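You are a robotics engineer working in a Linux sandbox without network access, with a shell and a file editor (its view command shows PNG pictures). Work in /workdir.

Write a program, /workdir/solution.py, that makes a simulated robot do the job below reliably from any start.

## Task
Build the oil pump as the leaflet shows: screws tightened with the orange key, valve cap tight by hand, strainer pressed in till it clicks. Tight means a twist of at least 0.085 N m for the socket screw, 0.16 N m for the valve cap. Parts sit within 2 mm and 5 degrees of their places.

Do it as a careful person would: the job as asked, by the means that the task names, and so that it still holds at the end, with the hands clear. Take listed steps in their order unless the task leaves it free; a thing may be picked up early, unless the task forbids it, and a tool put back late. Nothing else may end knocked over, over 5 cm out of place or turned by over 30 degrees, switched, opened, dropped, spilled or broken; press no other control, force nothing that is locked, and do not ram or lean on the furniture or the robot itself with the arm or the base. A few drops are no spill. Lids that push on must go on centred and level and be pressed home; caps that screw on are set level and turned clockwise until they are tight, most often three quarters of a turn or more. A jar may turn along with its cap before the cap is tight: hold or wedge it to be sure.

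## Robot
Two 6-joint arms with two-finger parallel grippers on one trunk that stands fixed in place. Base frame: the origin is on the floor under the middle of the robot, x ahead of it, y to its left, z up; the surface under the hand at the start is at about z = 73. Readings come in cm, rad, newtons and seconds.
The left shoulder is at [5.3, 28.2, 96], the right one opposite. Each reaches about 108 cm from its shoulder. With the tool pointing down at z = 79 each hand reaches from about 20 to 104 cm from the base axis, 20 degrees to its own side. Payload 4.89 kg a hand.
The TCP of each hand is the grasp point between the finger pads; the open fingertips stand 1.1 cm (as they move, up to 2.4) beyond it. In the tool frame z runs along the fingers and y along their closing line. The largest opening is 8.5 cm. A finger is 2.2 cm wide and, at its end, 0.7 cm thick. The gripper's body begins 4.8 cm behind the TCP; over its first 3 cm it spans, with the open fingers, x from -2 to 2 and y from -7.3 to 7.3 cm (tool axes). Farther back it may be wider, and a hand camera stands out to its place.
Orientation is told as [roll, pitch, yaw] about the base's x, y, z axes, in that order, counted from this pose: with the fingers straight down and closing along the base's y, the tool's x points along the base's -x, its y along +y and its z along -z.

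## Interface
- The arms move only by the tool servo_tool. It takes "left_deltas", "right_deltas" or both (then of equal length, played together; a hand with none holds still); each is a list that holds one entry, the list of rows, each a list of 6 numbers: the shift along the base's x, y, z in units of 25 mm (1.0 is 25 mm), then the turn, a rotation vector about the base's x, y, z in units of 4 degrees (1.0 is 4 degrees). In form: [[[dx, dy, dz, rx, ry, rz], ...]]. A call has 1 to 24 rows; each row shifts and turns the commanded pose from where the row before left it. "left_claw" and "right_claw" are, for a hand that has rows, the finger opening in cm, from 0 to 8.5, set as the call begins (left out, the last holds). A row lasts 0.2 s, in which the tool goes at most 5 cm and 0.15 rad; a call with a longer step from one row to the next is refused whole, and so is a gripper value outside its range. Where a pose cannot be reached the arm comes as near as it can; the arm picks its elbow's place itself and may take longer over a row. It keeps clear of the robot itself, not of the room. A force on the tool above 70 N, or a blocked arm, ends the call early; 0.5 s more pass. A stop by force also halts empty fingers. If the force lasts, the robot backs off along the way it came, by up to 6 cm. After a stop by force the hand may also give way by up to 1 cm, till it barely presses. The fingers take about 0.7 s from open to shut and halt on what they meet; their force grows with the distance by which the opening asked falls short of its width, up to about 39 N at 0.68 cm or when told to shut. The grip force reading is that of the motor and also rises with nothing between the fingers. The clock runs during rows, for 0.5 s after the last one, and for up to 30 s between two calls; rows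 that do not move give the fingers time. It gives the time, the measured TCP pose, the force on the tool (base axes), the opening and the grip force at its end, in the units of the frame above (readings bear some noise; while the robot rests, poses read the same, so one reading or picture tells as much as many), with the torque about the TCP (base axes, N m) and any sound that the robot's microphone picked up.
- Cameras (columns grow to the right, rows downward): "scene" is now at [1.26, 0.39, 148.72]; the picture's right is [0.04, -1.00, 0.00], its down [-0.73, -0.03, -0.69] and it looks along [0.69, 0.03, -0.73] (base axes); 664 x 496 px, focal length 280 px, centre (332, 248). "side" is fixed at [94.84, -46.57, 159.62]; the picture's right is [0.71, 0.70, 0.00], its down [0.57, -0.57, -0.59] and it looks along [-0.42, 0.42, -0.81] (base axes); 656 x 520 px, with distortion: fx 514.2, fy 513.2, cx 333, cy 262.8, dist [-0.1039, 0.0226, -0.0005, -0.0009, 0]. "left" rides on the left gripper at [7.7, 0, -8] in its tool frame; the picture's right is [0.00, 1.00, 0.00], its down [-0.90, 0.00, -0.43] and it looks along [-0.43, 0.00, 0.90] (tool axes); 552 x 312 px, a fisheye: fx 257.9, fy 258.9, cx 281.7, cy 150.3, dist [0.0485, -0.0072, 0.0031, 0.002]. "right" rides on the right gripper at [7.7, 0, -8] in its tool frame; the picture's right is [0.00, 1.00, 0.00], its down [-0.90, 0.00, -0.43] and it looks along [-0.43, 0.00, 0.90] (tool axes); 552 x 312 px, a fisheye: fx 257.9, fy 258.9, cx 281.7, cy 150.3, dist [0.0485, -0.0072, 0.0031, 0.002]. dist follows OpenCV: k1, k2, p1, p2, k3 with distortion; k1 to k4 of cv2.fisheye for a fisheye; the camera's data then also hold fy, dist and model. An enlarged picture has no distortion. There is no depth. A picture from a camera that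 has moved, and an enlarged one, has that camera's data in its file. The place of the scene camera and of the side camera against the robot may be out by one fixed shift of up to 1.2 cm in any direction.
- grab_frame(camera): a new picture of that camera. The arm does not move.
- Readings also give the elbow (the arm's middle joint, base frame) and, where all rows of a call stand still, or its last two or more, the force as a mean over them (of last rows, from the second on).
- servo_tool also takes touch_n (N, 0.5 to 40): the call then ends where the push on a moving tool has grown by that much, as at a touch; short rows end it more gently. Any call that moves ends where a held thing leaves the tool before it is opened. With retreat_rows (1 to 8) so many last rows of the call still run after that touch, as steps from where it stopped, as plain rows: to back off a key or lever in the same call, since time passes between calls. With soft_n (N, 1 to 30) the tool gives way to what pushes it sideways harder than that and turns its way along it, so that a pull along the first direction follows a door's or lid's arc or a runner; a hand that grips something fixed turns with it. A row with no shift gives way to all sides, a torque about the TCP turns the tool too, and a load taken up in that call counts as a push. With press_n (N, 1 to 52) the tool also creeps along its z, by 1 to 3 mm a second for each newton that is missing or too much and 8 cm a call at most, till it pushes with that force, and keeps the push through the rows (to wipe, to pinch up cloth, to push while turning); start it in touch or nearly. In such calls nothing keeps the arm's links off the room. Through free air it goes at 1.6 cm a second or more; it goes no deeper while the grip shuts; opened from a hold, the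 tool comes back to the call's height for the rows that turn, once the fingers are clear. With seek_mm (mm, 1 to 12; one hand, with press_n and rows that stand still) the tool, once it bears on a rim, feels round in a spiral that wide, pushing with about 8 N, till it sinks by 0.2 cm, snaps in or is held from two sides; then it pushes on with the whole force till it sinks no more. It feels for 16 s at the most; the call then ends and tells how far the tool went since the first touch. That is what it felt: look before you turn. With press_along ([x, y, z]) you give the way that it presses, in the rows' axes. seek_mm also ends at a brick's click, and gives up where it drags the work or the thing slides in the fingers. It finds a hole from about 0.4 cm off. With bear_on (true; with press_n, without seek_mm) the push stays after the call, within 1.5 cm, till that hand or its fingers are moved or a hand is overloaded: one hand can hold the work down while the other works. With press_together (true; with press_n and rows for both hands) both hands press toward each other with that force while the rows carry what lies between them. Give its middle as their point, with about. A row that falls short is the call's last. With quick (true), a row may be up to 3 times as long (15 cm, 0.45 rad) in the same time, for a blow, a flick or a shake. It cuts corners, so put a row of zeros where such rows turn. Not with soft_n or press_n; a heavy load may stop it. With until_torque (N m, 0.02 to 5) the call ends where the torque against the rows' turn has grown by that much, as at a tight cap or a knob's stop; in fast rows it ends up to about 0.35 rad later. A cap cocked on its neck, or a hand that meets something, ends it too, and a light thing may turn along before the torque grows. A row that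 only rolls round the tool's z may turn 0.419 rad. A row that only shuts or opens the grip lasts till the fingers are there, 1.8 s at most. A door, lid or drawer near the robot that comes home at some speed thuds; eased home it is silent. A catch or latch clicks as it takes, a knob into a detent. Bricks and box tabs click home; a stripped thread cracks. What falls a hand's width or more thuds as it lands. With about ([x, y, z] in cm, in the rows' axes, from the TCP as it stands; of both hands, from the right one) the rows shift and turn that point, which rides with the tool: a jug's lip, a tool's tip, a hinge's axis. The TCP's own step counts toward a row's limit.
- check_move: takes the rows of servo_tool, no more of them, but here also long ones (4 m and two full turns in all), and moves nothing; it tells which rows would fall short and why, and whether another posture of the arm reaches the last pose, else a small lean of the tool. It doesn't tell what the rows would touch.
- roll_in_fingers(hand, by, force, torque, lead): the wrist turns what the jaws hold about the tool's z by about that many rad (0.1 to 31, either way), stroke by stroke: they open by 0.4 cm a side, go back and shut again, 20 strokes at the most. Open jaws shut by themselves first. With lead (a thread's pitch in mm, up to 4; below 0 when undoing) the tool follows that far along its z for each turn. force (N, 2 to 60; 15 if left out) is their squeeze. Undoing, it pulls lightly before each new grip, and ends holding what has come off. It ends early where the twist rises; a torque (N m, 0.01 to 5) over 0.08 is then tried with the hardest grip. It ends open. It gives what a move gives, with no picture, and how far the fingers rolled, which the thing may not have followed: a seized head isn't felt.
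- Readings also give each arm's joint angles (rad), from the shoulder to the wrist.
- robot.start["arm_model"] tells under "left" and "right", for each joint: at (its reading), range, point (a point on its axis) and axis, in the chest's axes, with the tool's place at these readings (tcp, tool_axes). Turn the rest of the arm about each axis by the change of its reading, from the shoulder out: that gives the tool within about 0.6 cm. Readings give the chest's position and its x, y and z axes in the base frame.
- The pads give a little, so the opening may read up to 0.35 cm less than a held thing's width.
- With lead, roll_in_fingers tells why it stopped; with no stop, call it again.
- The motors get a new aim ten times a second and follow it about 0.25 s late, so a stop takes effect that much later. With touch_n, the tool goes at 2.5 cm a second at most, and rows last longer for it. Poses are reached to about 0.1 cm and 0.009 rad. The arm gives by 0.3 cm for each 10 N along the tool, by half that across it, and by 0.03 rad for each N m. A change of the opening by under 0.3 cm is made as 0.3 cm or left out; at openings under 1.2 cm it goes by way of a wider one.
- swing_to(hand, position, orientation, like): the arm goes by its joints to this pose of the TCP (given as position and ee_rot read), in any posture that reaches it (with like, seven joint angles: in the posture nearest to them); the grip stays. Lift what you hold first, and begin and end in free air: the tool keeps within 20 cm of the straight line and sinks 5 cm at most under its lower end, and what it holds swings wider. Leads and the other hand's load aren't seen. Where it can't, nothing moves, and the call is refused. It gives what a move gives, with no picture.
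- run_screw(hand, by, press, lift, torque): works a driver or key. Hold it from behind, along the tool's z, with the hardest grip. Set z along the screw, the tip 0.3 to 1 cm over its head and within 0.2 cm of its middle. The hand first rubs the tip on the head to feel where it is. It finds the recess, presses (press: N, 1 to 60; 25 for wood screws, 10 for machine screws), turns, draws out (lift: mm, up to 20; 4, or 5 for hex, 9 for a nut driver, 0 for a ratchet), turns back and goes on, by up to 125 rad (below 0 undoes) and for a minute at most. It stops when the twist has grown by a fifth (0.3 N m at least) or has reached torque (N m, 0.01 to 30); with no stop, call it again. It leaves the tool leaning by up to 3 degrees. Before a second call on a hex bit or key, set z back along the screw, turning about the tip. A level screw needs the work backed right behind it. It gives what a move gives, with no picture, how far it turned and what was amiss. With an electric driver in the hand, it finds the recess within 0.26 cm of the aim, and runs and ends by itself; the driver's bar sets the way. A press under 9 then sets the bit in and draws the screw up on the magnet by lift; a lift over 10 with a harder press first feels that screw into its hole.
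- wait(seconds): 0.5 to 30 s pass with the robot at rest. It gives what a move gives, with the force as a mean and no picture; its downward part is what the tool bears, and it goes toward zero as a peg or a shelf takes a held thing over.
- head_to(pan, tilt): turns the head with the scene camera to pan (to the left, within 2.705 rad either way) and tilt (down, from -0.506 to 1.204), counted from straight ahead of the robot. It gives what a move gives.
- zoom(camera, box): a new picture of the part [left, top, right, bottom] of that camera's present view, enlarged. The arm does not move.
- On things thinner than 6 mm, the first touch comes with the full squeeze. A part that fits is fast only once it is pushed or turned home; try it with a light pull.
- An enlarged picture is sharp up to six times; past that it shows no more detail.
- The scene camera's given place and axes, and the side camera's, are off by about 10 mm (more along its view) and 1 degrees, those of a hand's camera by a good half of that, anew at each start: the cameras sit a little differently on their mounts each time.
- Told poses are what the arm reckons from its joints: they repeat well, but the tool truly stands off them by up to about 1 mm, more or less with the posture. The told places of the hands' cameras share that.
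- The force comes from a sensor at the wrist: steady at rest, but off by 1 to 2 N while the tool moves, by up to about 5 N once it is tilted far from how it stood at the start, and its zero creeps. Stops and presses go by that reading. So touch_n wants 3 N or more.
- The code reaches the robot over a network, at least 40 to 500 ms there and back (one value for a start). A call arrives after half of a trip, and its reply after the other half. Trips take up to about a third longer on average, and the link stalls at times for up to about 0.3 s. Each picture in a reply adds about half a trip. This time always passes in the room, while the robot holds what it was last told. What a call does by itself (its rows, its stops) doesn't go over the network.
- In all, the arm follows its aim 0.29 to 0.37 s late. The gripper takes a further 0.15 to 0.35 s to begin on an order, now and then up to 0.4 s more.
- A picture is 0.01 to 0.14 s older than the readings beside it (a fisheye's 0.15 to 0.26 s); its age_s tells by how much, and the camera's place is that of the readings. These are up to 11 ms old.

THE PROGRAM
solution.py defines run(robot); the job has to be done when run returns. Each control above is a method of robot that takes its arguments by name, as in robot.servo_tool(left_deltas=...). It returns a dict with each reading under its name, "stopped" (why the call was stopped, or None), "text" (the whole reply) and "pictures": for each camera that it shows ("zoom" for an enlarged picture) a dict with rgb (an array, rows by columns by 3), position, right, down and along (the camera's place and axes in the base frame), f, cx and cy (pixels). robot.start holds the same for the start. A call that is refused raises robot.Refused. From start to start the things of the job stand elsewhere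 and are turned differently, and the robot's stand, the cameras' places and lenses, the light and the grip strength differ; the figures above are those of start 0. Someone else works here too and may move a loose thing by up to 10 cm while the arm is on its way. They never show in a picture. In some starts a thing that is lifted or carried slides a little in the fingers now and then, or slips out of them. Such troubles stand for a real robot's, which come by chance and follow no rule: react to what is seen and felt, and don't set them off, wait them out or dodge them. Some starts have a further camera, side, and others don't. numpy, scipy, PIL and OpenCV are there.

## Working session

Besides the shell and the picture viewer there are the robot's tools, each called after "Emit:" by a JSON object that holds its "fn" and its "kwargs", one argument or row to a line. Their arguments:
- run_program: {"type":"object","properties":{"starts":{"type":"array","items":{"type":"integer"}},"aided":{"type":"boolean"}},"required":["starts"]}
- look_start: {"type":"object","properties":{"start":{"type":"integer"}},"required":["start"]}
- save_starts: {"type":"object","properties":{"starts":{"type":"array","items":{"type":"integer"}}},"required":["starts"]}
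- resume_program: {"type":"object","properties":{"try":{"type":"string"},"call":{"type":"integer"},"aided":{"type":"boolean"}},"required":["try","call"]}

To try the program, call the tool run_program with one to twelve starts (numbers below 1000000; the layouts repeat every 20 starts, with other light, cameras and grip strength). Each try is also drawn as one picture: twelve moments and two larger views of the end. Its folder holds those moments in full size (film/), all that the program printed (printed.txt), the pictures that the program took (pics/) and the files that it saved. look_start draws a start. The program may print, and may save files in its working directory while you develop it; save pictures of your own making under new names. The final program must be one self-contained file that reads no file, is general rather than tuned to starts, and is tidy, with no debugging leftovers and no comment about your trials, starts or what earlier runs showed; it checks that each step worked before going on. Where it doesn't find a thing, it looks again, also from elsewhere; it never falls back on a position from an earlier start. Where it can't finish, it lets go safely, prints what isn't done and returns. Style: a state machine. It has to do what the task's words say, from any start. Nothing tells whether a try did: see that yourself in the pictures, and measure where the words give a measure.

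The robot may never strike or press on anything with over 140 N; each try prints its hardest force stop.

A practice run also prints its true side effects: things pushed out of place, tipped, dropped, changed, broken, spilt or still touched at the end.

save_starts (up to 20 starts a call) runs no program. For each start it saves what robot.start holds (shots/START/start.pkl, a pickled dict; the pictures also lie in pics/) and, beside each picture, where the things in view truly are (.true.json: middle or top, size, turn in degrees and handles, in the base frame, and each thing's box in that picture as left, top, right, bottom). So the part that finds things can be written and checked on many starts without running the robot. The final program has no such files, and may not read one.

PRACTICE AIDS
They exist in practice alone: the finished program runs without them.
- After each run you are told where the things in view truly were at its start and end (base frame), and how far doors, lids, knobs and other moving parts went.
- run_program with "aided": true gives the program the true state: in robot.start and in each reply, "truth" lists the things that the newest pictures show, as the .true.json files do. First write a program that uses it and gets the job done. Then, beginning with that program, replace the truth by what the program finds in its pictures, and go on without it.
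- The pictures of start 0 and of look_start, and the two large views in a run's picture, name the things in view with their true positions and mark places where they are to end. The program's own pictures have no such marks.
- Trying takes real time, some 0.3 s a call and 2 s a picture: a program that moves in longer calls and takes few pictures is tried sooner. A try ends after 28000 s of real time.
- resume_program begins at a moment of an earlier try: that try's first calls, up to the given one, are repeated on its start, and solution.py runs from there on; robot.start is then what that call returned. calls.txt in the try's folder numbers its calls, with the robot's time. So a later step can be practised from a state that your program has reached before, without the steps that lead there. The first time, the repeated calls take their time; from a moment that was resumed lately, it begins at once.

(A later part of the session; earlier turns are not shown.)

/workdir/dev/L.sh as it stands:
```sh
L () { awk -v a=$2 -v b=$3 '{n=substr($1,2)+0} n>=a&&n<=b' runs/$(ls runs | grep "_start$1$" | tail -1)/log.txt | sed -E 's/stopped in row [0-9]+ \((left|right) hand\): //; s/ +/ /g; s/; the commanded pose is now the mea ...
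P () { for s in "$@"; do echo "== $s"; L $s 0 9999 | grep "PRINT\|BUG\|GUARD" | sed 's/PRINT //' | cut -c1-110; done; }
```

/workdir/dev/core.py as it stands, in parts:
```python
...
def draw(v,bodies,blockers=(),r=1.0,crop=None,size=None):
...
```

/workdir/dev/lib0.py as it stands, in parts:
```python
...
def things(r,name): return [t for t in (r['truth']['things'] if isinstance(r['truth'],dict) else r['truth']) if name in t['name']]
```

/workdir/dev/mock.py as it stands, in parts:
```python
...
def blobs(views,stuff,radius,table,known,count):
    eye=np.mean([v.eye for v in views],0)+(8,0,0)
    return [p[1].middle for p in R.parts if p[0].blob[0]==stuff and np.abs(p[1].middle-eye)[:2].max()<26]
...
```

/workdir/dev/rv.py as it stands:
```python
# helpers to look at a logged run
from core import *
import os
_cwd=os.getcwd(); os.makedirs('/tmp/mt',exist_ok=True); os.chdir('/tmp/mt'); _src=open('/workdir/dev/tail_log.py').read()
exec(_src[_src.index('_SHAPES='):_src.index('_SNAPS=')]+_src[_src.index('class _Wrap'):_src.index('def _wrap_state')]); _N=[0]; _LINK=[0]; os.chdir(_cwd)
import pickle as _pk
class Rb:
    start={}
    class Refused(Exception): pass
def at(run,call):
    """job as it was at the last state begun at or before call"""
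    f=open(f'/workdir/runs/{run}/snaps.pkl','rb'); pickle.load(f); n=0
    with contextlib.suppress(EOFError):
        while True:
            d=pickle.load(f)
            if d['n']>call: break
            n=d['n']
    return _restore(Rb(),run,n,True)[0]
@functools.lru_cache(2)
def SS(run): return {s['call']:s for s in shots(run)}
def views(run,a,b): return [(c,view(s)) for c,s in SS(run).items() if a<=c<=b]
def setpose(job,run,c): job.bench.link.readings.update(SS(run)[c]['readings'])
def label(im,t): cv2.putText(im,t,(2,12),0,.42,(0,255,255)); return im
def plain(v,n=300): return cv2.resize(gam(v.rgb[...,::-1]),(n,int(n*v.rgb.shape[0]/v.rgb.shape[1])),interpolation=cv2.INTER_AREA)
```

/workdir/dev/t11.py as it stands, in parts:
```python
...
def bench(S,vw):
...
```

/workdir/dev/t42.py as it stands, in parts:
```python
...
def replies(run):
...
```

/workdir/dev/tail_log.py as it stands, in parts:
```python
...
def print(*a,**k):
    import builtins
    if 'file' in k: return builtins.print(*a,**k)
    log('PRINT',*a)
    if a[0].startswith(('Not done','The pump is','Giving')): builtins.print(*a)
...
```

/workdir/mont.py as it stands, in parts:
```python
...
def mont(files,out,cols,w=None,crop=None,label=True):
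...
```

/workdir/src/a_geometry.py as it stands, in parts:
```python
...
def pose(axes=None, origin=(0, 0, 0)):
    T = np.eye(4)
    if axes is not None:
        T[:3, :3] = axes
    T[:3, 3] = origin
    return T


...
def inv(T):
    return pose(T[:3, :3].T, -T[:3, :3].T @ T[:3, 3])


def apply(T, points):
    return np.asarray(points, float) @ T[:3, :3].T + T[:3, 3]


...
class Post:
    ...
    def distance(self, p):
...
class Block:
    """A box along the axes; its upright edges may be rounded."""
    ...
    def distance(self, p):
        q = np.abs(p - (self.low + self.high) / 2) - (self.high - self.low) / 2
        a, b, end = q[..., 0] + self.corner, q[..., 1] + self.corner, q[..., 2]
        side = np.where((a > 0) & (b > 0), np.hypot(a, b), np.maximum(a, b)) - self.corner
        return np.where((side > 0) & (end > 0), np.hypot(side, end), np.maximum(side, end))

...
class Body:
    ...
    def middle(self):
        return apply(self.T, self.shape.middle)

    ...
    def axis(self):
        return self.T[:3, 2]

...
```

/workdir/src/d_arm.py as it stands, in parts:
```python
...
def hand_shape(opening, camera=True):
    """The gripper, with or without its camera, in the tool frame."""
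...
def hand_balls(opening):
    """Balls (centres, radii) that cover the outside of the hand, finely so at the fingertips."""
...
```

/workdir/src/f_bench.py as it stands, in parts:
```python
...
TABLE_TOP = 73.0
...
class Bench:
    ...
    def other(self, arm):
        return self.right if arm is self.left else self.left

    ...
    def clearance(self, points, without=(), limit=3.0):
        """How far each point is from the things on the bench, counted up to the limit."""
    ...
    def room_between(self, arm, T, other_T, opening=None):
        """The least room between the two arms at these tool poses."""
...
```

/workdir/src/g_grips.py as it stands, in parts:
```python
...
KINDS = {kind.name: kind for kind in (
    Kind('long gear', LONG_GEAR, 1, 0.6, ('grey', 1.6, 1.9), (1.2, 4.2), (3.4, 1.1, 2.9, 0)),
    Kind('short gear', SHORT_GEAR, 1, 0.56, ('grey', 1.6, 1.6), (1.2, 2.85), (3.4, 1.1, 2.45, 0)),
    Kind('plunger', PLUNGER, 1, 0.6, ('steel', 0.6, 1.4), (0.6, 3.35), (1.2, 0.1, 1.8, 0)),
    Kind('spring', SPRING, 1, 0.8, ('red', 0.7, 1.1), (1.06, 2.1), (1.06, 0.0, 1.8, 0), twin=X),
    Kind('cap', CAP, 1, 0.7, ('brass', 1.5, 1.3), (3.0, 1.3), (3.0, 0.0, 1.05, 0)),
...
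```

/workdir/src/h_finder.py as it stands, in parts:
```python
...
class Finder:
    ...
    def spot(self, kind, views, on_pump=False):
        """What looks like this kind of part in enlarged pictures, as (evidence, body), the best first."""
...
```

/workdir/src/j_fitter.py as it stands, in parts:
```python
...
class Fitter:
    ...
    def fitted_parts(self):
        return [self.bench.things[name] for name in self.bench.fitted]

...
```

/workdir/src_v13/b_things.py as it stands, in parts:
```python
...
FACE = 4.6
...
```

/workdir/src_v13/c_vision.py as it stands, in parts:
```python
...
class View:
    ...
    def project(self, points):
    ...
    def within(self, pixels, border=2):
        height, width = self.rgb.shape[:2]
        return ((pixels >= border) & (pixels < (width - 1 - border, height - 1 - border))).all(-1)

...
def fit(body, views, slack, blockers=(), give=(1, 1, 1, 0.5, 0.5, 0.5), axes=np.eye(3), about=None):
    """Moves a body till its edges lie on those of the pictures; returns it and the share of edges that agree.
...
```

View /workdir/v/a.png

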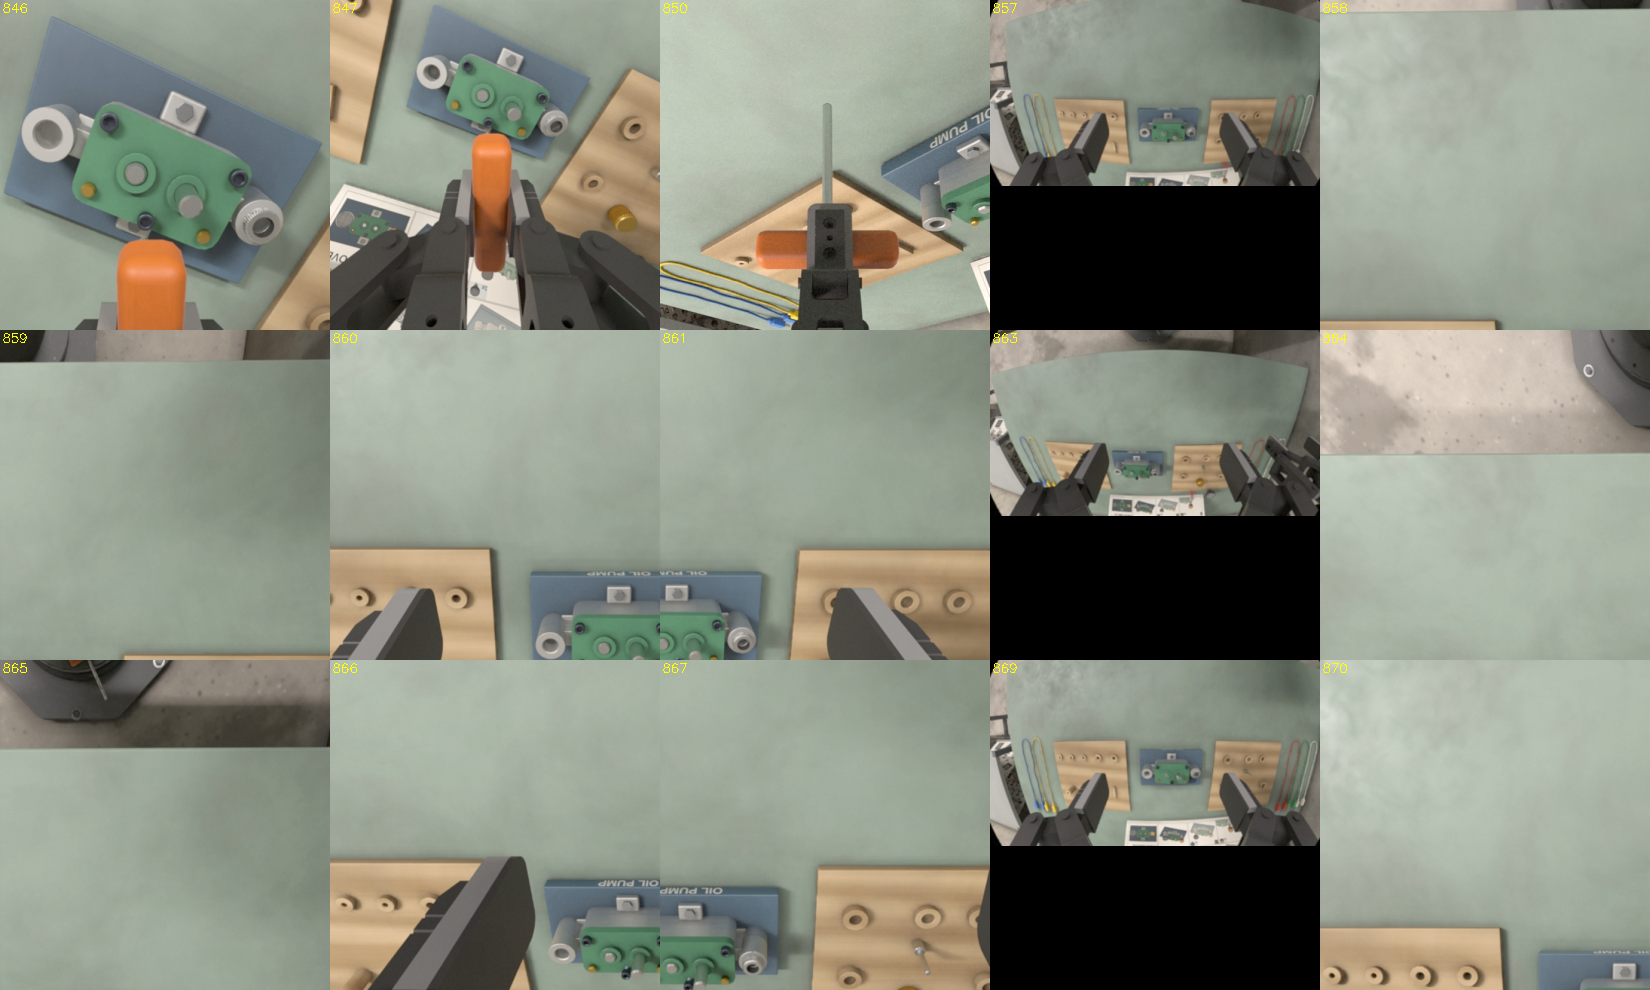

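```bash
cd /workdir; . dev/L.sh; W=150 L 23 262 312 | grep -v "< servo.*touch$"; echo ...; W=150 L 23 405 690 | grep -v "< servo.*touch$" | grep -v "spot screw \[\]" | head -120
```

```text
[268 552] examine screw 6 0.81 [ 61.25 -40.83 73.44] ax[ 0.98 -0.03 0.19] 0
[268 552] ## screw 2 PICK cpu 78
[268 552] choose_grip right FLANK w 0.58 open 1.78 lean 0 worth 1.11
[275 568] close_on right 0.48 T [-0.24 -0. 2.16] [-0.98 0. -0.19]
[276 570] ## screw 2 HAND_OVER r cpu 78
[285 594] sight_load 0.83 [-0.06 -0.06 -0.07] 0deg
[290 608] close_on left 1.00 T [ 0.01 -0. 3.91] [ 0. 0. -1.]
[293 618] ## screw 2 OFFER l cpu 84
[295 622] look_at_base True [ 0.01 -0.08]
[296 622] look_at_load 0.07 [-0.04 -0.04 0.02] 0deg
[298 626] look_at_base False [0. 0.]
[298 626] PRINT screw 2: the pump is not where it was
[298 626] ## screw 2 FIND_BASE l cpu 84
[303 636] ## screw 2 OFFER l cpu 86
[306 645] look_at_base True [0.05 0.09]
[307 645] look_at_load 0.06 [-0.02 0.05 0.03] 0deg
[309 649] look_at_base False [0. 0.]
[309 649] PRINT screw 2: the pump is not where it was
[309 649] ## screw 2 FIND_BASE l cpu 87
...
[406 850] look_at_base True [0.02 0.11]
[407 850] look_at_load 0.02 [-0. 0.01 0.02] 0deg
[409 854] look_at_base False [0. 0.]
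[409 854] PRINT screw 2: the pump is not where it was
[409 854] ## screw 2 FIND_BASE l cpu 109
[410 857] < servo l [61.78, 7.77, 90.38] [-0.1, -1.1, -0.5] the held thing left the tool
[410 857] PRINT screw 2: the left arm was stopped: the held thing left the tool
[410 857] ## screw 2 RECOVER l cpu 110
[412 861] ## screw 2 FIND cpu 110
[419 873] examine screw 7 0.30 [ 84.75 -51.71 74.02] ax[ 0.11 0.97 -0.2 ] 676
[431 882] spot screw ['0.65', '0.62', '0.58', '0.57', '0.56', '0.56']
[437 904] examine screw 14 0.30 [ 86.13 -49.01 74.08] ax[ 0.83 0.12 -0.54] 831
[443 913] examine screw 15 0.30 [ 70.95 -64.2 75. ] ax[-0. -0.97 -0.23] 1209
[455 924] spot screw ['0.64', '0.54', '0.51', '0.51', '0.51', '0.50']
[461 943] examine screw 16 None [68.1 -0.41 74.86] ax[-1. 0.04 0.08] None
[469 959] examine screw 17 0.40 [71.19 1.68 75.73] ax[-0.12 -0.99 -0.03] 0
[482 973] spot screw ['0.72', '0.72', '0.68', '0.64', '0.59', '0.55']
[488 992] examine screw 18 0.31 [ 83.81 -50.75 73.88] ax[-0.02 1. 0.05] 659
[494 1002] examine screw 19 0.27 [ 83.07 -51.06 74.62] ax[ 0.16 -0.99 0.05] 620
[507 1016] spot screw ['0.91', '0.54', '0.50', '0.50', '0.47', '0.47']
[507 1016] spot screw ['0.81', '0.62', '0.62', '0.60', '0.56', '0.50']
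[514 1049] examine screw 20 0.81 [ 68.86 -20.65 74.34] ax[ 0.15 -0.97 0.18] 0
[514 1049] ## screw 2 PICK cpu 166
[514 1049] choose_grip right FLANK w 0.58 open 1.18 lean 0 worth 0.66
[521 1068] close_on right 0.48 T [-0.24 -0. 2.17] [-0.98 0. -0.19]
[522 1070] ## screw 2 HAND_OVER r cpu 166
[532 1096] sight_load 0.72 [-0.14 -0.03 -0.02] 1deg
[537 1110] close_on left 1.00 T [-0.08 -0. 3.84] [ 0. 0. -1.]
[540 1120] ## screw 2 OFFER l cpu 171
[542 1124] look_at_base True [-0.04 0.02]
[543 1124] look_at_load 0.11 [-0.11 -0.01 0. ] 1deg
[545 1128] look_at_base True [-0.03 -0.05]
[546 1128] look_at_load 0.04 [0.03 0. 0.03] 0deg
[547 1130] ## screw 2 FIT l cpu 172
[550 1137] sinks True [-0.01 0.07 0.13]
[552 1141] ## screw 2 CHECK cpu 172
[553 1141] look_at_base True [0.01 0.02]
[554 1141] inspect 1 1.02 [0.02 0.02 0.11]
[554 1141] ## screw 3 FIND cpu 172
[568 1157] spot screw ['0.64', '0.62', '0.55', '0.53', '0.50', '0.50']
[574 1178] examine screw 21 0.30 [ 83.78 -50.73 73.83] ax[-0.01 1. 0.06] 634
[580 1187] examine screw 22 0.29 [ 86.59 -51.07 74.32] ax[ 0.98 -0.07 0.16] 601
[592 1197] spot screw ['0.64', '0.56', '0.53', '0.53', '0.51', '0.51']
[598 1217] examine screw 23 0.24 [ 84.16 -55.91 73.5 ] ax[-0.51 0.86 -0.01] 427
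[604 1226] examine screw 24 0.33 [ 86.62 -51.09 74.53] ax[ 0.6 -0.17 0.78] 599
[616 1236] spot screw ['0.71', '0.69', '0.65', '0.64', '0.64', '0.61']
[622 1256] examine screw 25 0.32 [ 86.16 -44.95 73.69] ax[0.86 0.02 0.5 ] 284
[628 1264] examine screw 26 0.21 [ 84.38 -45.52 76.06] ax[-0.89 0.13 -0.44] 408
[642 1280] spot screw ['0.57', '0.51', '0.43']
[642 1280] spot screw ['0.86', '0.63', '0.62', '0.59', '0.50', '0.50']
[648 1311] examine screw 27 0.99 [69.77 0.92 78.69] ax[-0. 0. 1.] 0
[648 1311] ## screw 3 PICK cpu 226
[648 1311] choose_grip left ROUGH w 1.00 open 2.20 lean 34 worth -0.48
[655 1330] close_on left 0.96 T [-1.42 -0. 3.09] [ 0.56 -0. -0.83]
[657 1334] ## screw 3 LAY_DOWN l cpu 226
[662 1346] lay_down [46.91 0.09 73.98] ax[-0. 0.01 1. ]
[662 1346] ## screw 3 FIND cpu 227
[669 1358] examine screw 28 1.12 [46.92 0.04 73.95] ax[0. 0. 1.] 0
[669 1358] ## screw 3 PICK cpu 228
[669 1358] choose_grip left TOP w 1.00 open 2.20 lean 0 worth 0.00
[675 1372] close_on left 0.96 T [ 0.03 -0. 3.85] [ 0. 0. -1.]
[676 1374] ## screw 3 OFFER l cpu 229
[678 1377] look_at_base True [0.02 0.03]
[679 1377] look_at_load 0.05 [-0.03 -0.04 -0. ] 0deg
[681 1381] look_at_base True [ 0.02 -0.03]
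[682 1381] look_at_load 0.04 [-0.04 0. 0.01] 1deg
[683 1384] ## screw 3 FIT l cpu 229
[685 1389] PRINT screw 3: the load has slipped from the left hand
[685 1389] ## screw 3 RECOVER l cpu 229
[688 1395] ## screw 3 CHECK cpu 229
```

```bash
cd /workdir; . dev/L.sh; export OMP_NUM_THREADS=1 OPENBLAS_NUM_THREADS=1; cd dev; cat > t60.py <<'E'
from rv import *
run='015_start23'
j=at(run,297); ims=[]
for c in (295,298,309):
    v=views(run,c,c)[0][1]; setpose(j,run,c); arm=j.bench.left
    b=j.bench.things['pump']
    seen,agree=fit(b,[v],0.3,[arm.held]+j.fitter.fitted_parts(),give=(0.3,0.3,0.01,1e-4,1e-4,0.02))
    print(c,agree,(seen.T-b.T)[:3,3])
    ims.append(cv2.resize(draw(v,[seen],[arm.held]+j.fitter.fitted_parts()),(450,450)))
for c,v in views(run,630,648):
    if v.fisheye is None and v.within(v.project(np.array([69.1,5.0,78.8]))): ims.append(label(plain(v,450),str(c)))
mont(ims[:8],'/workdir/v/a.png',4)
E
python3 t60.py; sed -n 125,175p ../src/c_vision.py
```

```text
295 0.5241839175905664 [ 0.012 -0.083  0.002]
298 0.4002873922250692 [ 0.01  -0.097  0.   ]
309 0.4374684616840494 [-0.018 -0.088  0.   ]
        quality = (mid >= left) * (mid > right) * (sideways < 0.7 * mid) * mid ** 2 / (mid ** 2 + 0.011 ** 2)
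        best = (quality * (1 + 8 * mid) * np.exp(-(steps[2:-2] / (span - 2)) ** 2 * 1.5)).argmax(1)
        left, mid, right, quality = (a[np.arange(len(best)), best] for a in (left, mid, right, quality))
        found = steps[2:-2][best] + np.clip(0.5 * (left - right) / np.minimum(left - 2 * mid + right, -1e-9), -0.5, 0.5)
        usable = self.within(pixels) & (np.abs(scale) > 1e-3)
        return found / np.where(usable, scale, 1), quality * usable, across


def robust_step(jacobian, offsets, weights, tolerance, stiffness, pull):
    """The least-squares step that heeds only the offsets that agree, held back by a spring."""
    step = np.zeros(jacobian.shape[1])
    for width in (2.0, 1.4, 1.0):
        w = weights / (1 + ((offsets - jacobian @ step) / (width * tolerance)) ** 2) ** 2 / (3 * tolerance) ** 2
        step = np.linalg.solve((jacobian.T * w) @ jacobian + stiffness, (jacobian.T * w) @ offsets + pull)
    return step


def reaches(first, last=0.05):
    """Search widths that narrow from the first to the last."""
    return [*np.geomspace(first, last, int(np.log(max(first / last, 1)) / np.log(1.4)) + 2), last]


def fit(body, views, slack, blockers=(), give=(1, 1, 1, 0.5, 0.5, 0.5), axes=np.eye(3), about=None):
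    """Moves a body till its edges lie on those of the pictures; returns it and the share of edges that agree.

    slack is how far it may be off. give tells, for shifts along and turns about the axes, how far the
    given pose is in doubt.
    """
    about = body.shape.middle if about is None else about
    T, total, outlines = body.T, np.zeros(6), []
    stiffness = np.diag(np.asarray(give, float) ** -2)
    finest = max(0.04, 2.2 * min(np.linalg.norm(v.eye - body.middle) / v.f for v in views))
    agree = 0.0
    for index, reach in enumerate(reaches(max(slack, finest), finest)):
        if index % 3 == 0:
            outlines = [(view, *view.outline(body.at(T), blockers)) for view in views]
        centre, rows = apply(T, about), []
        for view, points, tangents in outlines:
            if len(points):
                points = apply(T, points)
                offsets, weights, across = view.edge_offsets(points, tangents @ T[:3, :3].T, reach)
                rows.append((np.hstack([across @ axes, np.cross(points - centre, across) @ axes]), offsets, weights))
        if not rows:
            return body, 0.0
        jacobian, offsets, weights = joined(rows)
        step = robust_step(jacobian, offsets, weights, 0.4 * reach, stiffness, -stiffness @ total)
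        total += step
        T = moved(turned(T, axes @ step[3:], centre), axes @ step[:3])
        agree = float(np.mean(weights * np.exp(-((offsets - jacobian @ step) / (0.7 * reach)) ** 2)))
    return body.at(T), agree
```

View /workdir/v/a.png

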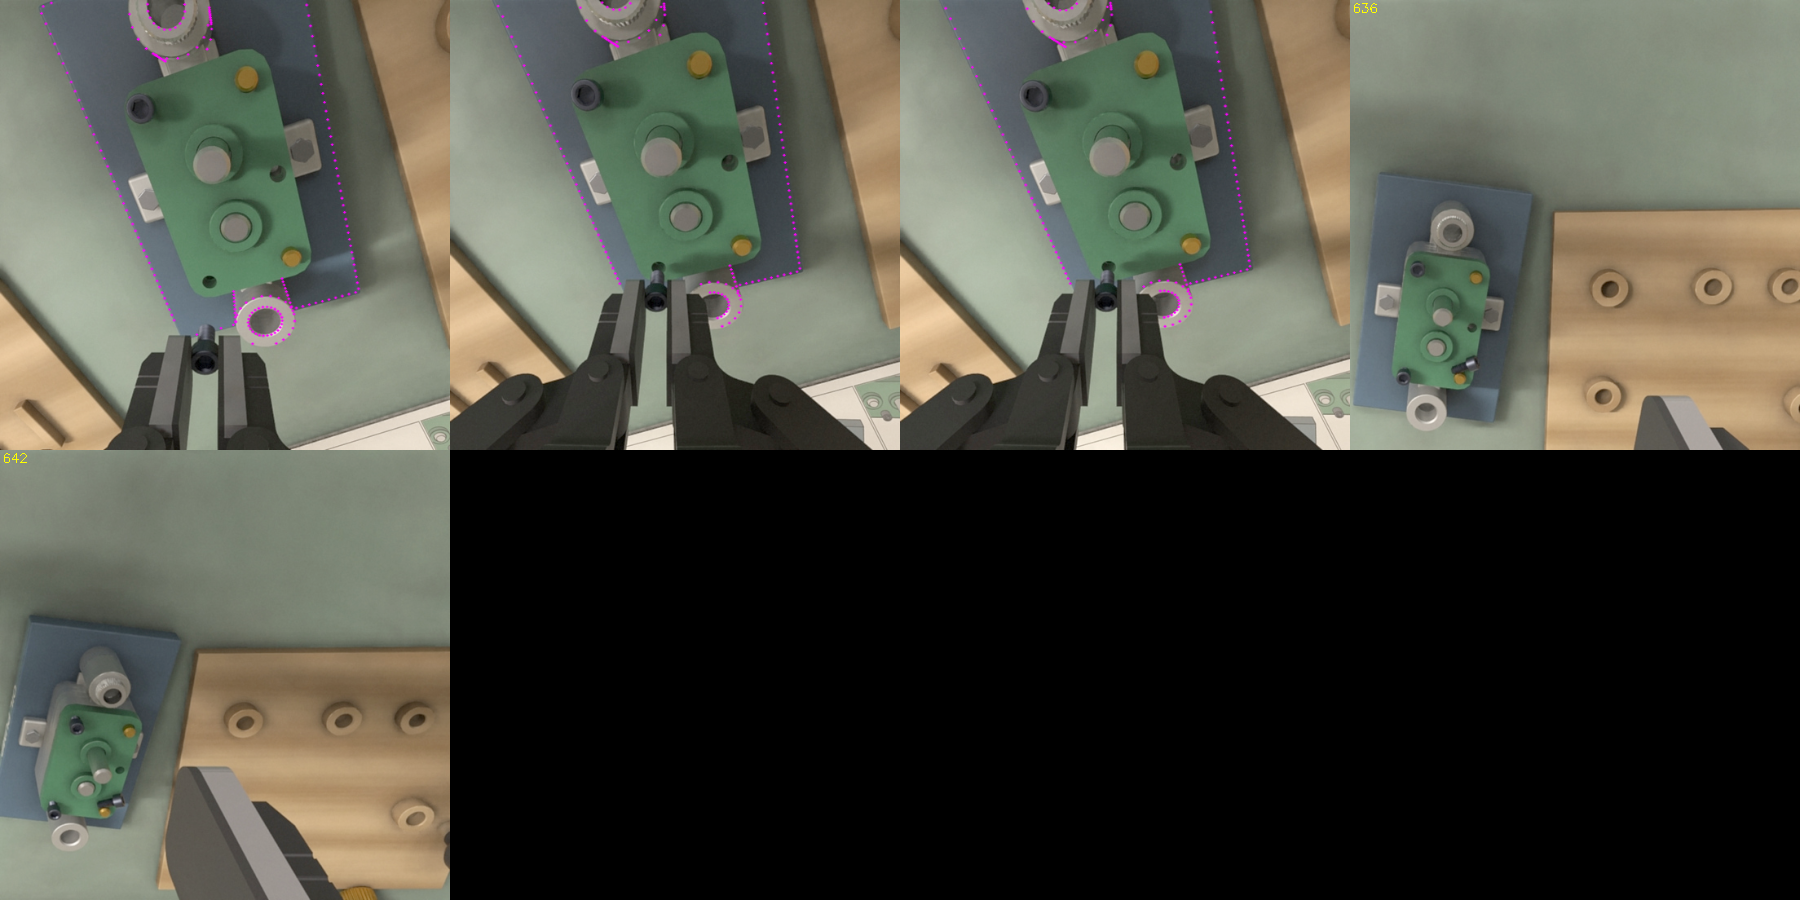

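```bash
cd /workdir/dev; export OMP_NUM_THREADS=1 OPENBLAS_NUM_THREADS=1; cat > t61.py <<'E'
from rv import *
run='015_start23'
for c0,a,b in ((554,629,642),(412,495,507)):
    j=at(run,c0)
    vs=[v for c,v in views(run,a,b) if v.fisheye is None]
    print(len(vs),{n:t.middle.round(1) for n,t in j.bench.things.items() if 'screw' in n})
    for e,body in j.finder.spot(KINDS['screw'],vs,on_pump=True): print('%.2f'%e,body.middle.round(2),body.axis.round(2),j.bench.clearance(body.middle[None]+0.4*Z,['table']))
    x,y,_=j.bench.things['pump'].middle
    known=[t for n,t in j.bench.things.items() if n in j.bench.fitted and t.shape.round]
    print([p.round(1) for p in blobs(vs,'black',0.55,Block((x - 9, x + 9), (y - 9, y + 9), (TABLE_TOP, TABLE_TOP + FACE)),known,13)])
E
python3 t61.py
```

```text
8 {'screw 1': array([62.3,  1.9, 78.5]), 'screw 2': array([69.7,  0.9, 78.5])}
0.66 [69.34  5.82 78.31] [-0.65 -0.19  0.74] [0.37]
0.62 [63.77  7.47 78.85] [-0.13 -0.98 -0.15] [1.411]
0.60 [71.5   4.33 78.4 ] [-0.36 -0.78  0.5 ] [0.618]
0.52 [67.27  7.13 78.42] [-0.09 -0.91 -0.41] [1.3]
0.49 [60.94  6.06 78.9 ] [-0.54 -0.83 -0.16] [1.303]
0.43 [59.88  6.51 77.83] [ 0.04 -1.   -0.07] [1.053]
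[array([60.8,  5.9, 78. ]), array([71.9,  4.1, 78. ]), array([72.5,  2.3, 78.7]), array([68.9,  6.2, 78.7]), array([59.9,  2.3, 79.4]), array([63.2,  6.8, 80.1]), array([71.3,  0.8, 78. ]), array([59. ,  5.9, 78. ]), array([67.1,  6.8, 78. ]), array([59.6,  4.1, 79.4]), array([63.2,  0.5, 78. ]), array([58.1,  9.2, 79.4]), array([61.1, -0.7, 79.4])]
8 {'screw 7': array([ 84.3, -51.6,  73.6]), 'screw 1': array([62.3,  1.9, 78.5])}
0.80 [69.23  5.11 78.71] [-0.45  0.88  0.17] [0.557]
0.63 [72.1   4.16 78.58] [-0.72  0.11 -0.68] [0.622]
0.62 [69.14  6.16 78.3 ] [-0.34 -0.61  0.72] [0.574]
0.61 [63.66  7.46 78.92] [-0.13 -0.98 -0.15] [1.422]
0.56 [71.43  4.58 78.45] [ 0.25 -0.97 -0.05] [0.569]
0.51 [60.93  6.12 78.79] [-0.52 -0.84 -0.18] [1.293]
0.49 [67.32  6.44 78.78] [ 0.91  0.1  -0.39] [0.948]
0.45 [59.35  2.35 79.17] [ 0.86 -0.13  0.5 ] [1.007]
[array([60.9,  6. , 78. ]), array([72.9,  2.4, 78. ]), array([72. ,  5.4, 78. ]), array([72. ,  4.2, 78. ]), array([69.3,  6.3, 78. ]), array([60.3,  2.4, 78. ]), array([63.3,  6.9, 80.1]), array([59.1,  6. , 78. ]), array([66.6,  6.3, 80.1]), array([58.2,  9.3, 78.7]), array([63. ,  0.6, 78.7]), array([59.7,  4.2, 79.4]), array([69.6,  4.5, 80.1])]
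```

```bash
cd /workdir; . dev/L.sh; W=190 L 25 368 412 | grep -v "< servo.*touch$" | head -40; echo; W=190 L 38 440 470 | grep -v "< servo.*touch$" | head -30; echo; W=190 L 35 285 300 | grep -v "< servo.*touch$";  W=190 L 35 345 375 | grep -v "< servo.*touch$"; sed -n 18,45p dev/tail_log.py
```

```text
[373 709] examine screw 16 1.01 [40.31 7.1 73.47] ax[-0.97 -0.14 0.22] 0
[373 709] ## screw 2 PICK cpu 95
[373 709] choose_grip left FLANK w 0.58 open 1.78 lean 9 worth 0.60
[380 723] close_on left 0.48 T [0.49 0. 2.29] [ 0.93 -0. -0.37]
[381 726] ## screw 2 HAND_OVER l cpu 95
[388 748] PRINT screw 2: the right arm fell short
[388 748] ## screw 2 RECOVER l cpu 97
[391 754] ## screw 2 HAND_OVER l cpu 97
[399 779] PRINT screw 2: the right arm fell short
[399 779] ## screw 2 RECOVER l cpu 99
[402 785] ## screw 2 HAND_OVER l cpu 99
[410 809] PRINT screw 2: the right arm fell short
[410 809] ## screw 2 RECOVER l cpu 101

[440 736] close_on left 0.44 T [0.48 0. 2.27] [ 0.93 -0. -0.37]
[441 739] ## screw 2 HAND_OVER l cpu 106
[448 760] PRINT screw 2: the right arm fell short
[448 760] ## screw 2 RECOVER l cpu 108
[450 764] ## screw 2 HAND_OVER l cpu 108
[458 786] PRINT screw 2: the right arm fell short
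[458 786] ## screw 2 RECOVER l cpu 110
[460 790] ## screw 2 HAND_OVER l cpu 110
[468 812] PRINT screw 2: the right arm fell short
[468 812] ## screw 2 RECOVER l cpu 112
[470 815] ## screw 2 LAY_DOWN l cpu 112

[291 591] close_on right 0.48 T [0.54 0. 2.28] [ 0.93 -0. -0.37]
[292 593] ## screw 2 HAND_OVER r cpu 72
[298 610] PRINT screw 2: the left arm fell short
[298 610] ## screw 2 RECOVER r cpu 74
[299 612] ## screw 2 HAND_OVER r cpu 74
[346 716] close_on right 0.48 T [0.46 0. 2.31] [ 0.93 -0. -0.37]
[347 718] ## screw 3 HAND_OVER r cpu 85
[353 734] PRINT screw 3: the left arm fell short
[353 734] ## screw 3 RECOVER r cpu 86
[354 735] ## screw 3 HAND_OVER r cpu 86
[361 751] PRINT screw 3: the left arm fell short
[361 751] ## screw 3 RECOVER r cpu 88
[362 752] ## screw 3 HAND_OVER r cpu 88
[373 778] sight_load 0.91 [ 0.14 -0.01 -0.09] 1deg
[373 778] PRINT screw 3: the part leaves the other hand no room
[373 778] ## screw 3 RECOVER r cpu 95
[374 785] ## screw 3 LAY_DOWN r cpu 95
    d.update(png=cv2.imencode('.jpg',p['rgb'][...,::-1],[cv2.IMWRITE_JPEG_QUALITY,97,cv2.IMWRITE_JPEG_SAMPLING_FACTOR,cv2.IMWRITE_JPEG_SAMPLING_FACTOR_444])[1],tag=_TAG[0],side=self.side,pose=self.pose,opening=self.opening,call=_N[0],white=self.white,
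             truth=reply.get('truth'),mount_error=self.mount_error.copy(),clock=self.link.readings['clock'],load=self.load and self.load.T,
             readings={k:v for k,v in self.link.readings.items() if k.startswith(('left_','right_'))})
    _pk.dump(d,_SHOTS); _SHOTS.flush()
    return _pic(self,reply,name)
Arm.picture=_picture
class _Guard(BaseException): pass
_call=Link.call
_CALLS=open('replies.txt','w')
def _c(self,control,**a):
    _LINK[0]=self
    if _time.time()-_T0>_LIMIT[0] or _rs.getrusage(0).ru_maxrss>420000: raise _Guard('guard')
    r=_call(self,control,**a); _N[0]+=1
    print('---',_N[0],_TAG[0],control,{k:(len(v[0]) if 'deltas' in k else v) for k,v in a.items()},'\n',r['text'],file=_CALLS,flush=True)
    ex=[l for l in r['text'].split('\n') if l.startswith(('heard','turned','fingers rolled','stopped'))or 'amiss' in l]
    if ex or control in('run_screw','roll_in_fingers') or 'press_n' in a:
        s=a.get('hand') or ('left' if 'left_deltas' in a else 'right')
        log('  <',control[:5],s[0],{k:v for k,v in a.items() if k in('touch_n','press_n','seek_mm')} or '',r[s+'_position'],r[s+'_wrist_force'],' / '.join(x.split(';')[0][:90] for x in ex).replace('the force on the tool changed by as much as was asked','touch'))
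    return r
Link.call=_c
_SHAPES={k:v for k,v in list(globals().items()) if isinstance(v,Shape)}
def _pack(b):
    n=[k for k,v in _SHAPES.items() if v is b.shape]
    return (n[0] if n else (b.shape.low,b.shape.high)),b.T
def _unpack(x): return Body(_SHAPES[x[0]] if isinstance(x[0],str) else Shape([Block(*zip(*x[0]))]),x[1])
def _state(j):
    b=j.bench
    return dict(things={k:_pack(v) for k,v in b.things.items()},fitted={k:_pack(v) for k,v in b.fitted.items()},loose={k:v.name for k,v in j.finder.loose.items()},
```

```bash
cd /workdir; r () { awk -v a=$2 '/^--- /{n=$2} n==a' runs/015_start$1/replies.txt | cut -c1-330 | grep -v "chest\|head pan\|moment\|finger_force"; }; r 25 388; r 38 448; r 35 298; r 35 353;  r 23 1442; r 23 1455
```

```text
--- 388 screw 2 HAND_OVER servo_tool {'right_deltas': 4} 
 clock: 748.4
left_position: [39.89, 9.35, 79.93]
left_ee_rot: [-0.029, 0.805, 1.559]
left_wrist_force: [-4.8, 1.2, -17.3]
left_width: 0.48
left_joint angles: [0.054, 0.435, 0.0, 2.545, 3.065, 0.77, 1.66]
left_elbow: [23.78, 40.3, 134.5]
right_position: [36.01, 11.71, 95.2]
right_ee_rot: [-0.089, 0.299, 1.916]
right_wrist_force: [4.2, 2.3, 18.4]
right_width: 4.33
right_joint angles: [0.958, 0.426, 0.0, 1.552, 1.876, 1.868, -0.958]
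right_elbow: [15.51, -27.2, 134.7]
right joints allow a turn about the tool's z of: [4.014, -2.094]
--- 448 screw 2 HAND_OVER servo_tool {'right_deltas': 4} 
 clock: 760.4
left_position: [41.9, 3.99, 80.4]
left_ee_rot: [0.003, 0.798, 1.573]
left_wrist_force: [0.7, 0.1, 0.6]
left_width: 0.44
left_joint angles: [0.192, 0.49, 0.0, 2.409, 3.091, 0.791, 1.843]
left_elbow: [25.52, 37.5, 133.52]
right_position: [36.62, 7.44, 94.78]
right_ee_rot: [-0.442, -0.026, 1.079]
right_wrist_force: [0.1, 1.3, -0.1]
right_width: 4.03
right_joint angles: [0.962, 0.311, 0.0, 1.815, 2.206, 2.005, -0.131]
right_elbow: [12.9, -31.01, 136.5]
right joints allow a turn about the tool's z of: [3.142, -2.793]
--- 298 screw 2 HAND_OVER servo_tool {'left_deltas': 4} 
 clock: 610.1
left_position: [38.5, -5.91, 92.68]
left_ee_rot: [0.723, -0.112, -1.063]
left_wrist_force: [0.1, -0.1, 1.4]
left_width: 4.08
left_joint angles: [1.018, 0.386, 0.0, 1.916, 2.454, 2.286, -0.061]
left_elbow: [13.8, 27.99, 135.4]
right_position: [46.93, -3.1, 80.25]
right_ee_rot: [-0.002, 0.803, -1.573]
right_wrist_force: [0.9, -2.2, 1.3]
right_width: 0.48
right_joint angles: [0.188, 0.545, 0.0, 2.276, 3.012, 0.785, 1.841]
right_elbow: [27.51, -37.21, 132.31]
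left joints allow a turn about the tool's z of: [2.967, -2.967]
--- 353 screw 3 HAND_OVER servo_tool {'left_deltas': 4} 
 clock: 733.5
left_position: [38.71, -5.92, 92.7]
left_ee_rot: [0.721, -0.1, -1.074]
left_wrist_force: [-0.1, 0.7, 0.8]
left_width: 4.04
left_joint angles: [1.014, 0.387, 0.0, 1.911, 2.449, 2.285, -0.079]
left_elbow: [13.9, 27.99, 135.41]
right_position: [47.09, -3.17, 80.37]
right_ee_rot: [0.003, 0.801, -1.567]
right_wrist_force: [0.8, -2.2, 1.4]
right_width: 0.48
right_joint angles: [0.188, 0.541, 0.0, 2.272, 3.004, 0.787, 1.834]
right_elbow: [27.4, -37.19, 132.41]
left joints allow a turn about the tool's z of: [2.967, -3.142]
--- 1442 key back in its post LAY_DOWN servo_tool {'left_deltas': 24} 
 clock: 4083.8
left_position: [46.53, -9.78, 78.42]
left_ee_rot: [-0.002, 0.0, -0.543]
left_wrist_force: [-2.7, 0.5, 31.5]
left_width: 0.56
left_joint angles: [0.702, 0.658, 0.0, 1.674, 2.332, 1.569, 0.159]
left_elbow: [25.41, 24.69, 129.59]
right_position: [39.95, -33.96, 102.1]
right_ee_rot: [-0.002, -0.004, -0.166]
right_wrist_force: [-1.0, 0.7, 0.7]
right_width: 4.04
right_joint angles: [-0.161, -0.384, 0.0, 2.19, 1.81, 1.573, 0.005]
right_elbow: [-9.61, -38.79, 135.41]
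left joints allow a turn about the tool's z of: [3.142, -2.793]
--- 1455 key back in its post LAY_DOWN servo_tool {'left_deltas': 24} 
 clock: 4122.9
left_position: [46.43, -9.77, 78.38]
left_ee_rot: [0.0, 0.002, -0.544]
left_wrist_force: [-0.3, -0.8, 3.1]
left_width: 0.56
left_joint angles: [0.702, 0.658, 0.0, 1.674, 2.328, 1.571, 0.159]
left_elbow: [25.38, 24.68, 129.62]
right_position: [40.11, -33.98, 101.96]
right_ee_rot: [0.0, -0.002, -0.162]
right_wrist_force: [-1.0, 0.7, 0.5]
right_width: 4.04
right_joint angles: [-0.164, -0.379, 0.0, 2.19, 1.812, 1.569, 0.0]
right_elbow: [-9.41, -38.71, 135.5]
left joints allow a turn about the tool's z of: [3.142, -2.793]
stops so far: 1, the hardest at 70 N
stopped in row 24 (left hand): the force on the tool passed its limit at 70 N (the readings are from after the stop); the commanded pose is now the measured one
```

```bash
cd /workdir/dev; export OMP_NUM_THREADS=1 OPENBLAS_NUM_THREADS=1; cat >> rv.py <<'E'
import re as _re
@functools.lru_cache(4)
def REP(run):
    out={}
    for block in open(f'/workdir/runs/{run}/replies.txt').read().split('--- ')[1:]:
        head,*lines=block.split('\n'); d={'head':head}
        for l in lines:
            m=_re.match(r'\s*([\w ]+): (\[[-\d., ]*\]|[-\d.]+)$',l)
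            if m: d[m[1]]=json.loads(m[2])
        out[int(head.split()[0])]=d
    return out
def setrep(job,run,c): job.bench.link.readings.update(REP(run)[c])
E
cat > t62.py <<'E'
from rv import *
for run,c in (('015_start25',388),('015_start25',399),('015_start38',448),('015_start35',298),('015_start35',353),('015_start35',361)):
    j=at(run,c-1); giver=j.arm; taker=j.bench.other(giver)
    for k in range(c-4,c+1):
        if 'servo' not in REP(run)[k]['head']: continue
        setrep(j,run,k)
        pts,r=hand_balls(round(taker.opening,1)); local=apply(inv(giver.pose)@taker.pose,pts); d=hand_shape(giver.opening).distance(local)-r; i=d.argmin()
        print(run[-2:],k,REP(run)[k]['head'][-20:],'room %.1f hands %.1f'%(j.bench.room_between(taker,taker.pose,giver.pose),d[i]),'taker pt',pts[i].round(1),'in giver',local[i].round(1),'tcp',apply(inv(giver.pose),taker.pose[:3,3]).round(1),REP(run)[k][taker.side+'_wrist_force'])
E
python3 t62.py
```

```text
25 384 'right_deltas': 24}  room 3.0 hands 4.5 taker pt [-1.1 -2.7  2.3] in giver [12.1 -5.2 -4.1] tcp [15.8 -5.8 -3.9] [-0.1, -0.7, 0.3]
25 385 {'right_deltas': 6}  room 2.3 hands 2.3 taker pt [-1.1  2.   2.3] in giver [10.3 -4.5 -6.1] tcp [ 9.5 -7.  -8. ] [0.3, -0.5, 0.0]
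25 387 'right_deltas': 24}  room 3.0 hands 6.4 taker pt [-0.8 -2.   2.3] in giver [ 12.8   2.2 -16.7] tcp [ 15.    4.2 -17.6] [0.8, 0.8, 0.0]
25 388 {'right_deltas': 4}  room -0.4 hands -0.4 taker pt [ 1.1 -2.2  2.2] in giver [  8.7   0.8 -10.6] tcp [  9.4   3.6 -12.4] [4.2, 2.3, 18.4]
25 395 'right_deltas': 24}  room 3.0 hands 4.5 taker pt [-1.1 -2.7  2.3] in giver [12.1 -5.2 -4. ] tcp [15.8 -5.8 -3.9] [0.3, -0.7, 0.8]
25 396 {'right_deltas': 6}  room 2.4 hands 2.4 taker pt [-1.1  2.   2.3] in giver [10.3 -4.5 -6. ] tcp [ 9.5 -7.  -8. ] [0.2, -0.2, 0.3]
25 398 'right_deltas': 24}  room 3.0 hands 6.4 taker pt [-0.8 -2.   2.3] in giver [ 12.8   2.3 -16.7] tcp [ 15.1   4.3 -17.6] [0.0, 1.3, -0.4]
25 399 {'right_deltas': 4}  room -0.3 hands -0.3 taker pt [ 1.1 -2.2  2.2] in giver [  8.7   0.8 -10.7] tcp [  9.4   3.5 -12.4] [4.1, 2.3, 17.9]
38 444 'right_deltas': 24}  room 2.9 hands 2.9 taker pt [-1.1  2.7  2.3] in giver [ 8.2 -5.2 -8.3] tcp [ 7.3 -8.8 -8.7] [0.7, -2.3, 0.3]
38 445 {'right_deltas': 2}  room 2.7 hands 2.7 taker pt [-1.1 -2.   2.3] in giver [ 2.9 -8.2 -8.7] tcp [ 5.8 -9.3 -9.5] [0.6, -2.3, 0.0]
38 447 'right_deltas': 24}  room 3.0 hands 4.6 taker pt [ 0.8 -2.   2.3] in giver [ 12.7   3.3 -14.4] tcp [ 12.2   5.4 -16.7] [0.2, 1.6, -0.6]
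38 448 {'right_deltas': 4}  room -0.1 hands -0.1 taker pt [ 0.5 -3.4  1.7] in giver [  9.4   2.2 -10.8] tcp [  7.9   5.3 -12.5] [0.1, 1.3, -0.1]
35 294 , 'left_claw': 4.0}  room 3.0 hands 24.5 taker pt [-2.  -5.4 -1.5] in giver [33.1 -5.4  0.9] tcp [35.8 -7.   5.8] [-0.3, -0.6, -0.5]
35 295 {'left_deltas': 11}  room 3.0 hands 3.0 taker pt [-1.1 -2.   2.2] in giver [ 2.8 -8.6 -8.7] tcp [ 5.7 -9.7 -9.6] [-0.2, 0.2, 0.5]
35 297 {'left_deltas': 24}  room 3.0 hands 7.3 taker pt [-0.8  2.   2.2] in giver [ 13.8  -5.4 -16.2] tcp [ 13.5  -8.5 -16.9] [-0.6, -0.4, 0.7]
35 298  {'left_deltas': 4}  room 2.5 hands 2.5 taker pt [-1.1  2.8  2.2] in giver [  7.7  -4.8 -10.3] tcp [  7.   -8.4 -10.7] [0.1, -0.1, 1.4]
35 349 , 'left_claw': 4.0}  room 3.0 hands 24.5 taker pt [-2.  -5.3 -1.4] in giver [33.  -5.5  0.9] tcp [35.8 -7.   5.8] [-0.2, -0.7, -0.5]
35 350 {'left_deltas': 11}  room 3.0 hands 3.0 taker pt [-1.1 -2.   2.3] in giver [ 2.8 -8.6 -8.7] tcp [ 5.7 -9.7 -9.6] [-0.2, 0.2, 0.2]
35 352 {'left_deltas': 24}  room 3.0 hands 7.2 taker pt [-0.8  2.   2.3] in giver [ 13.7  -5.3 -16.2] tcp [ 13.4  -8.4 -16.9] [-0.6, 0.4, -0.3]
35 353  {'left_deltas': 4}  room 2.4 hands 2.4 taker pt [-1.1  2.7  2.3] in giver [  7.6  -4.7 -10.2] tcp [  7.   -8.4 -10.6] [-0.1, 0.7, 0.8]
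35 357 , 'left_claw': 4.0}  room 3.0 hands 24.4 taker pt [-2.  -5.3 -1.4] in giver [33.  -5.6  0.9] tcp [35.7 -7.1  5.8] [0.4, -0.9, -1.2]
35 358 {'left_deltas': 11}  room 2.9 hands 2.9 taker pt [-1.1 -2.   2.3] in giver [ 2.8 -8.5 -8.8] tcp [ 5.7 -9.6 -9.6] [0.1, 0.3, 0.2]
35 360 {'left_deltas': 24}  room 3.0 hands 7.2 taker pt [-0.6  2.   2.3] in giver [ 13.8  -5.5 -16. ] tcp [ 13.4  -8.4 -16.9] [-0.2, 0.2, 0.2]
35 361  {'left_deltas': 4}  room 2.5 hands 2.5 taker pt [-1.1  2.7  2.3] in giver [  7.7  -4.8 -10.3] tcp [  6.9  -8.4 -10.7] [0.1, 0.0, 0.2]
```

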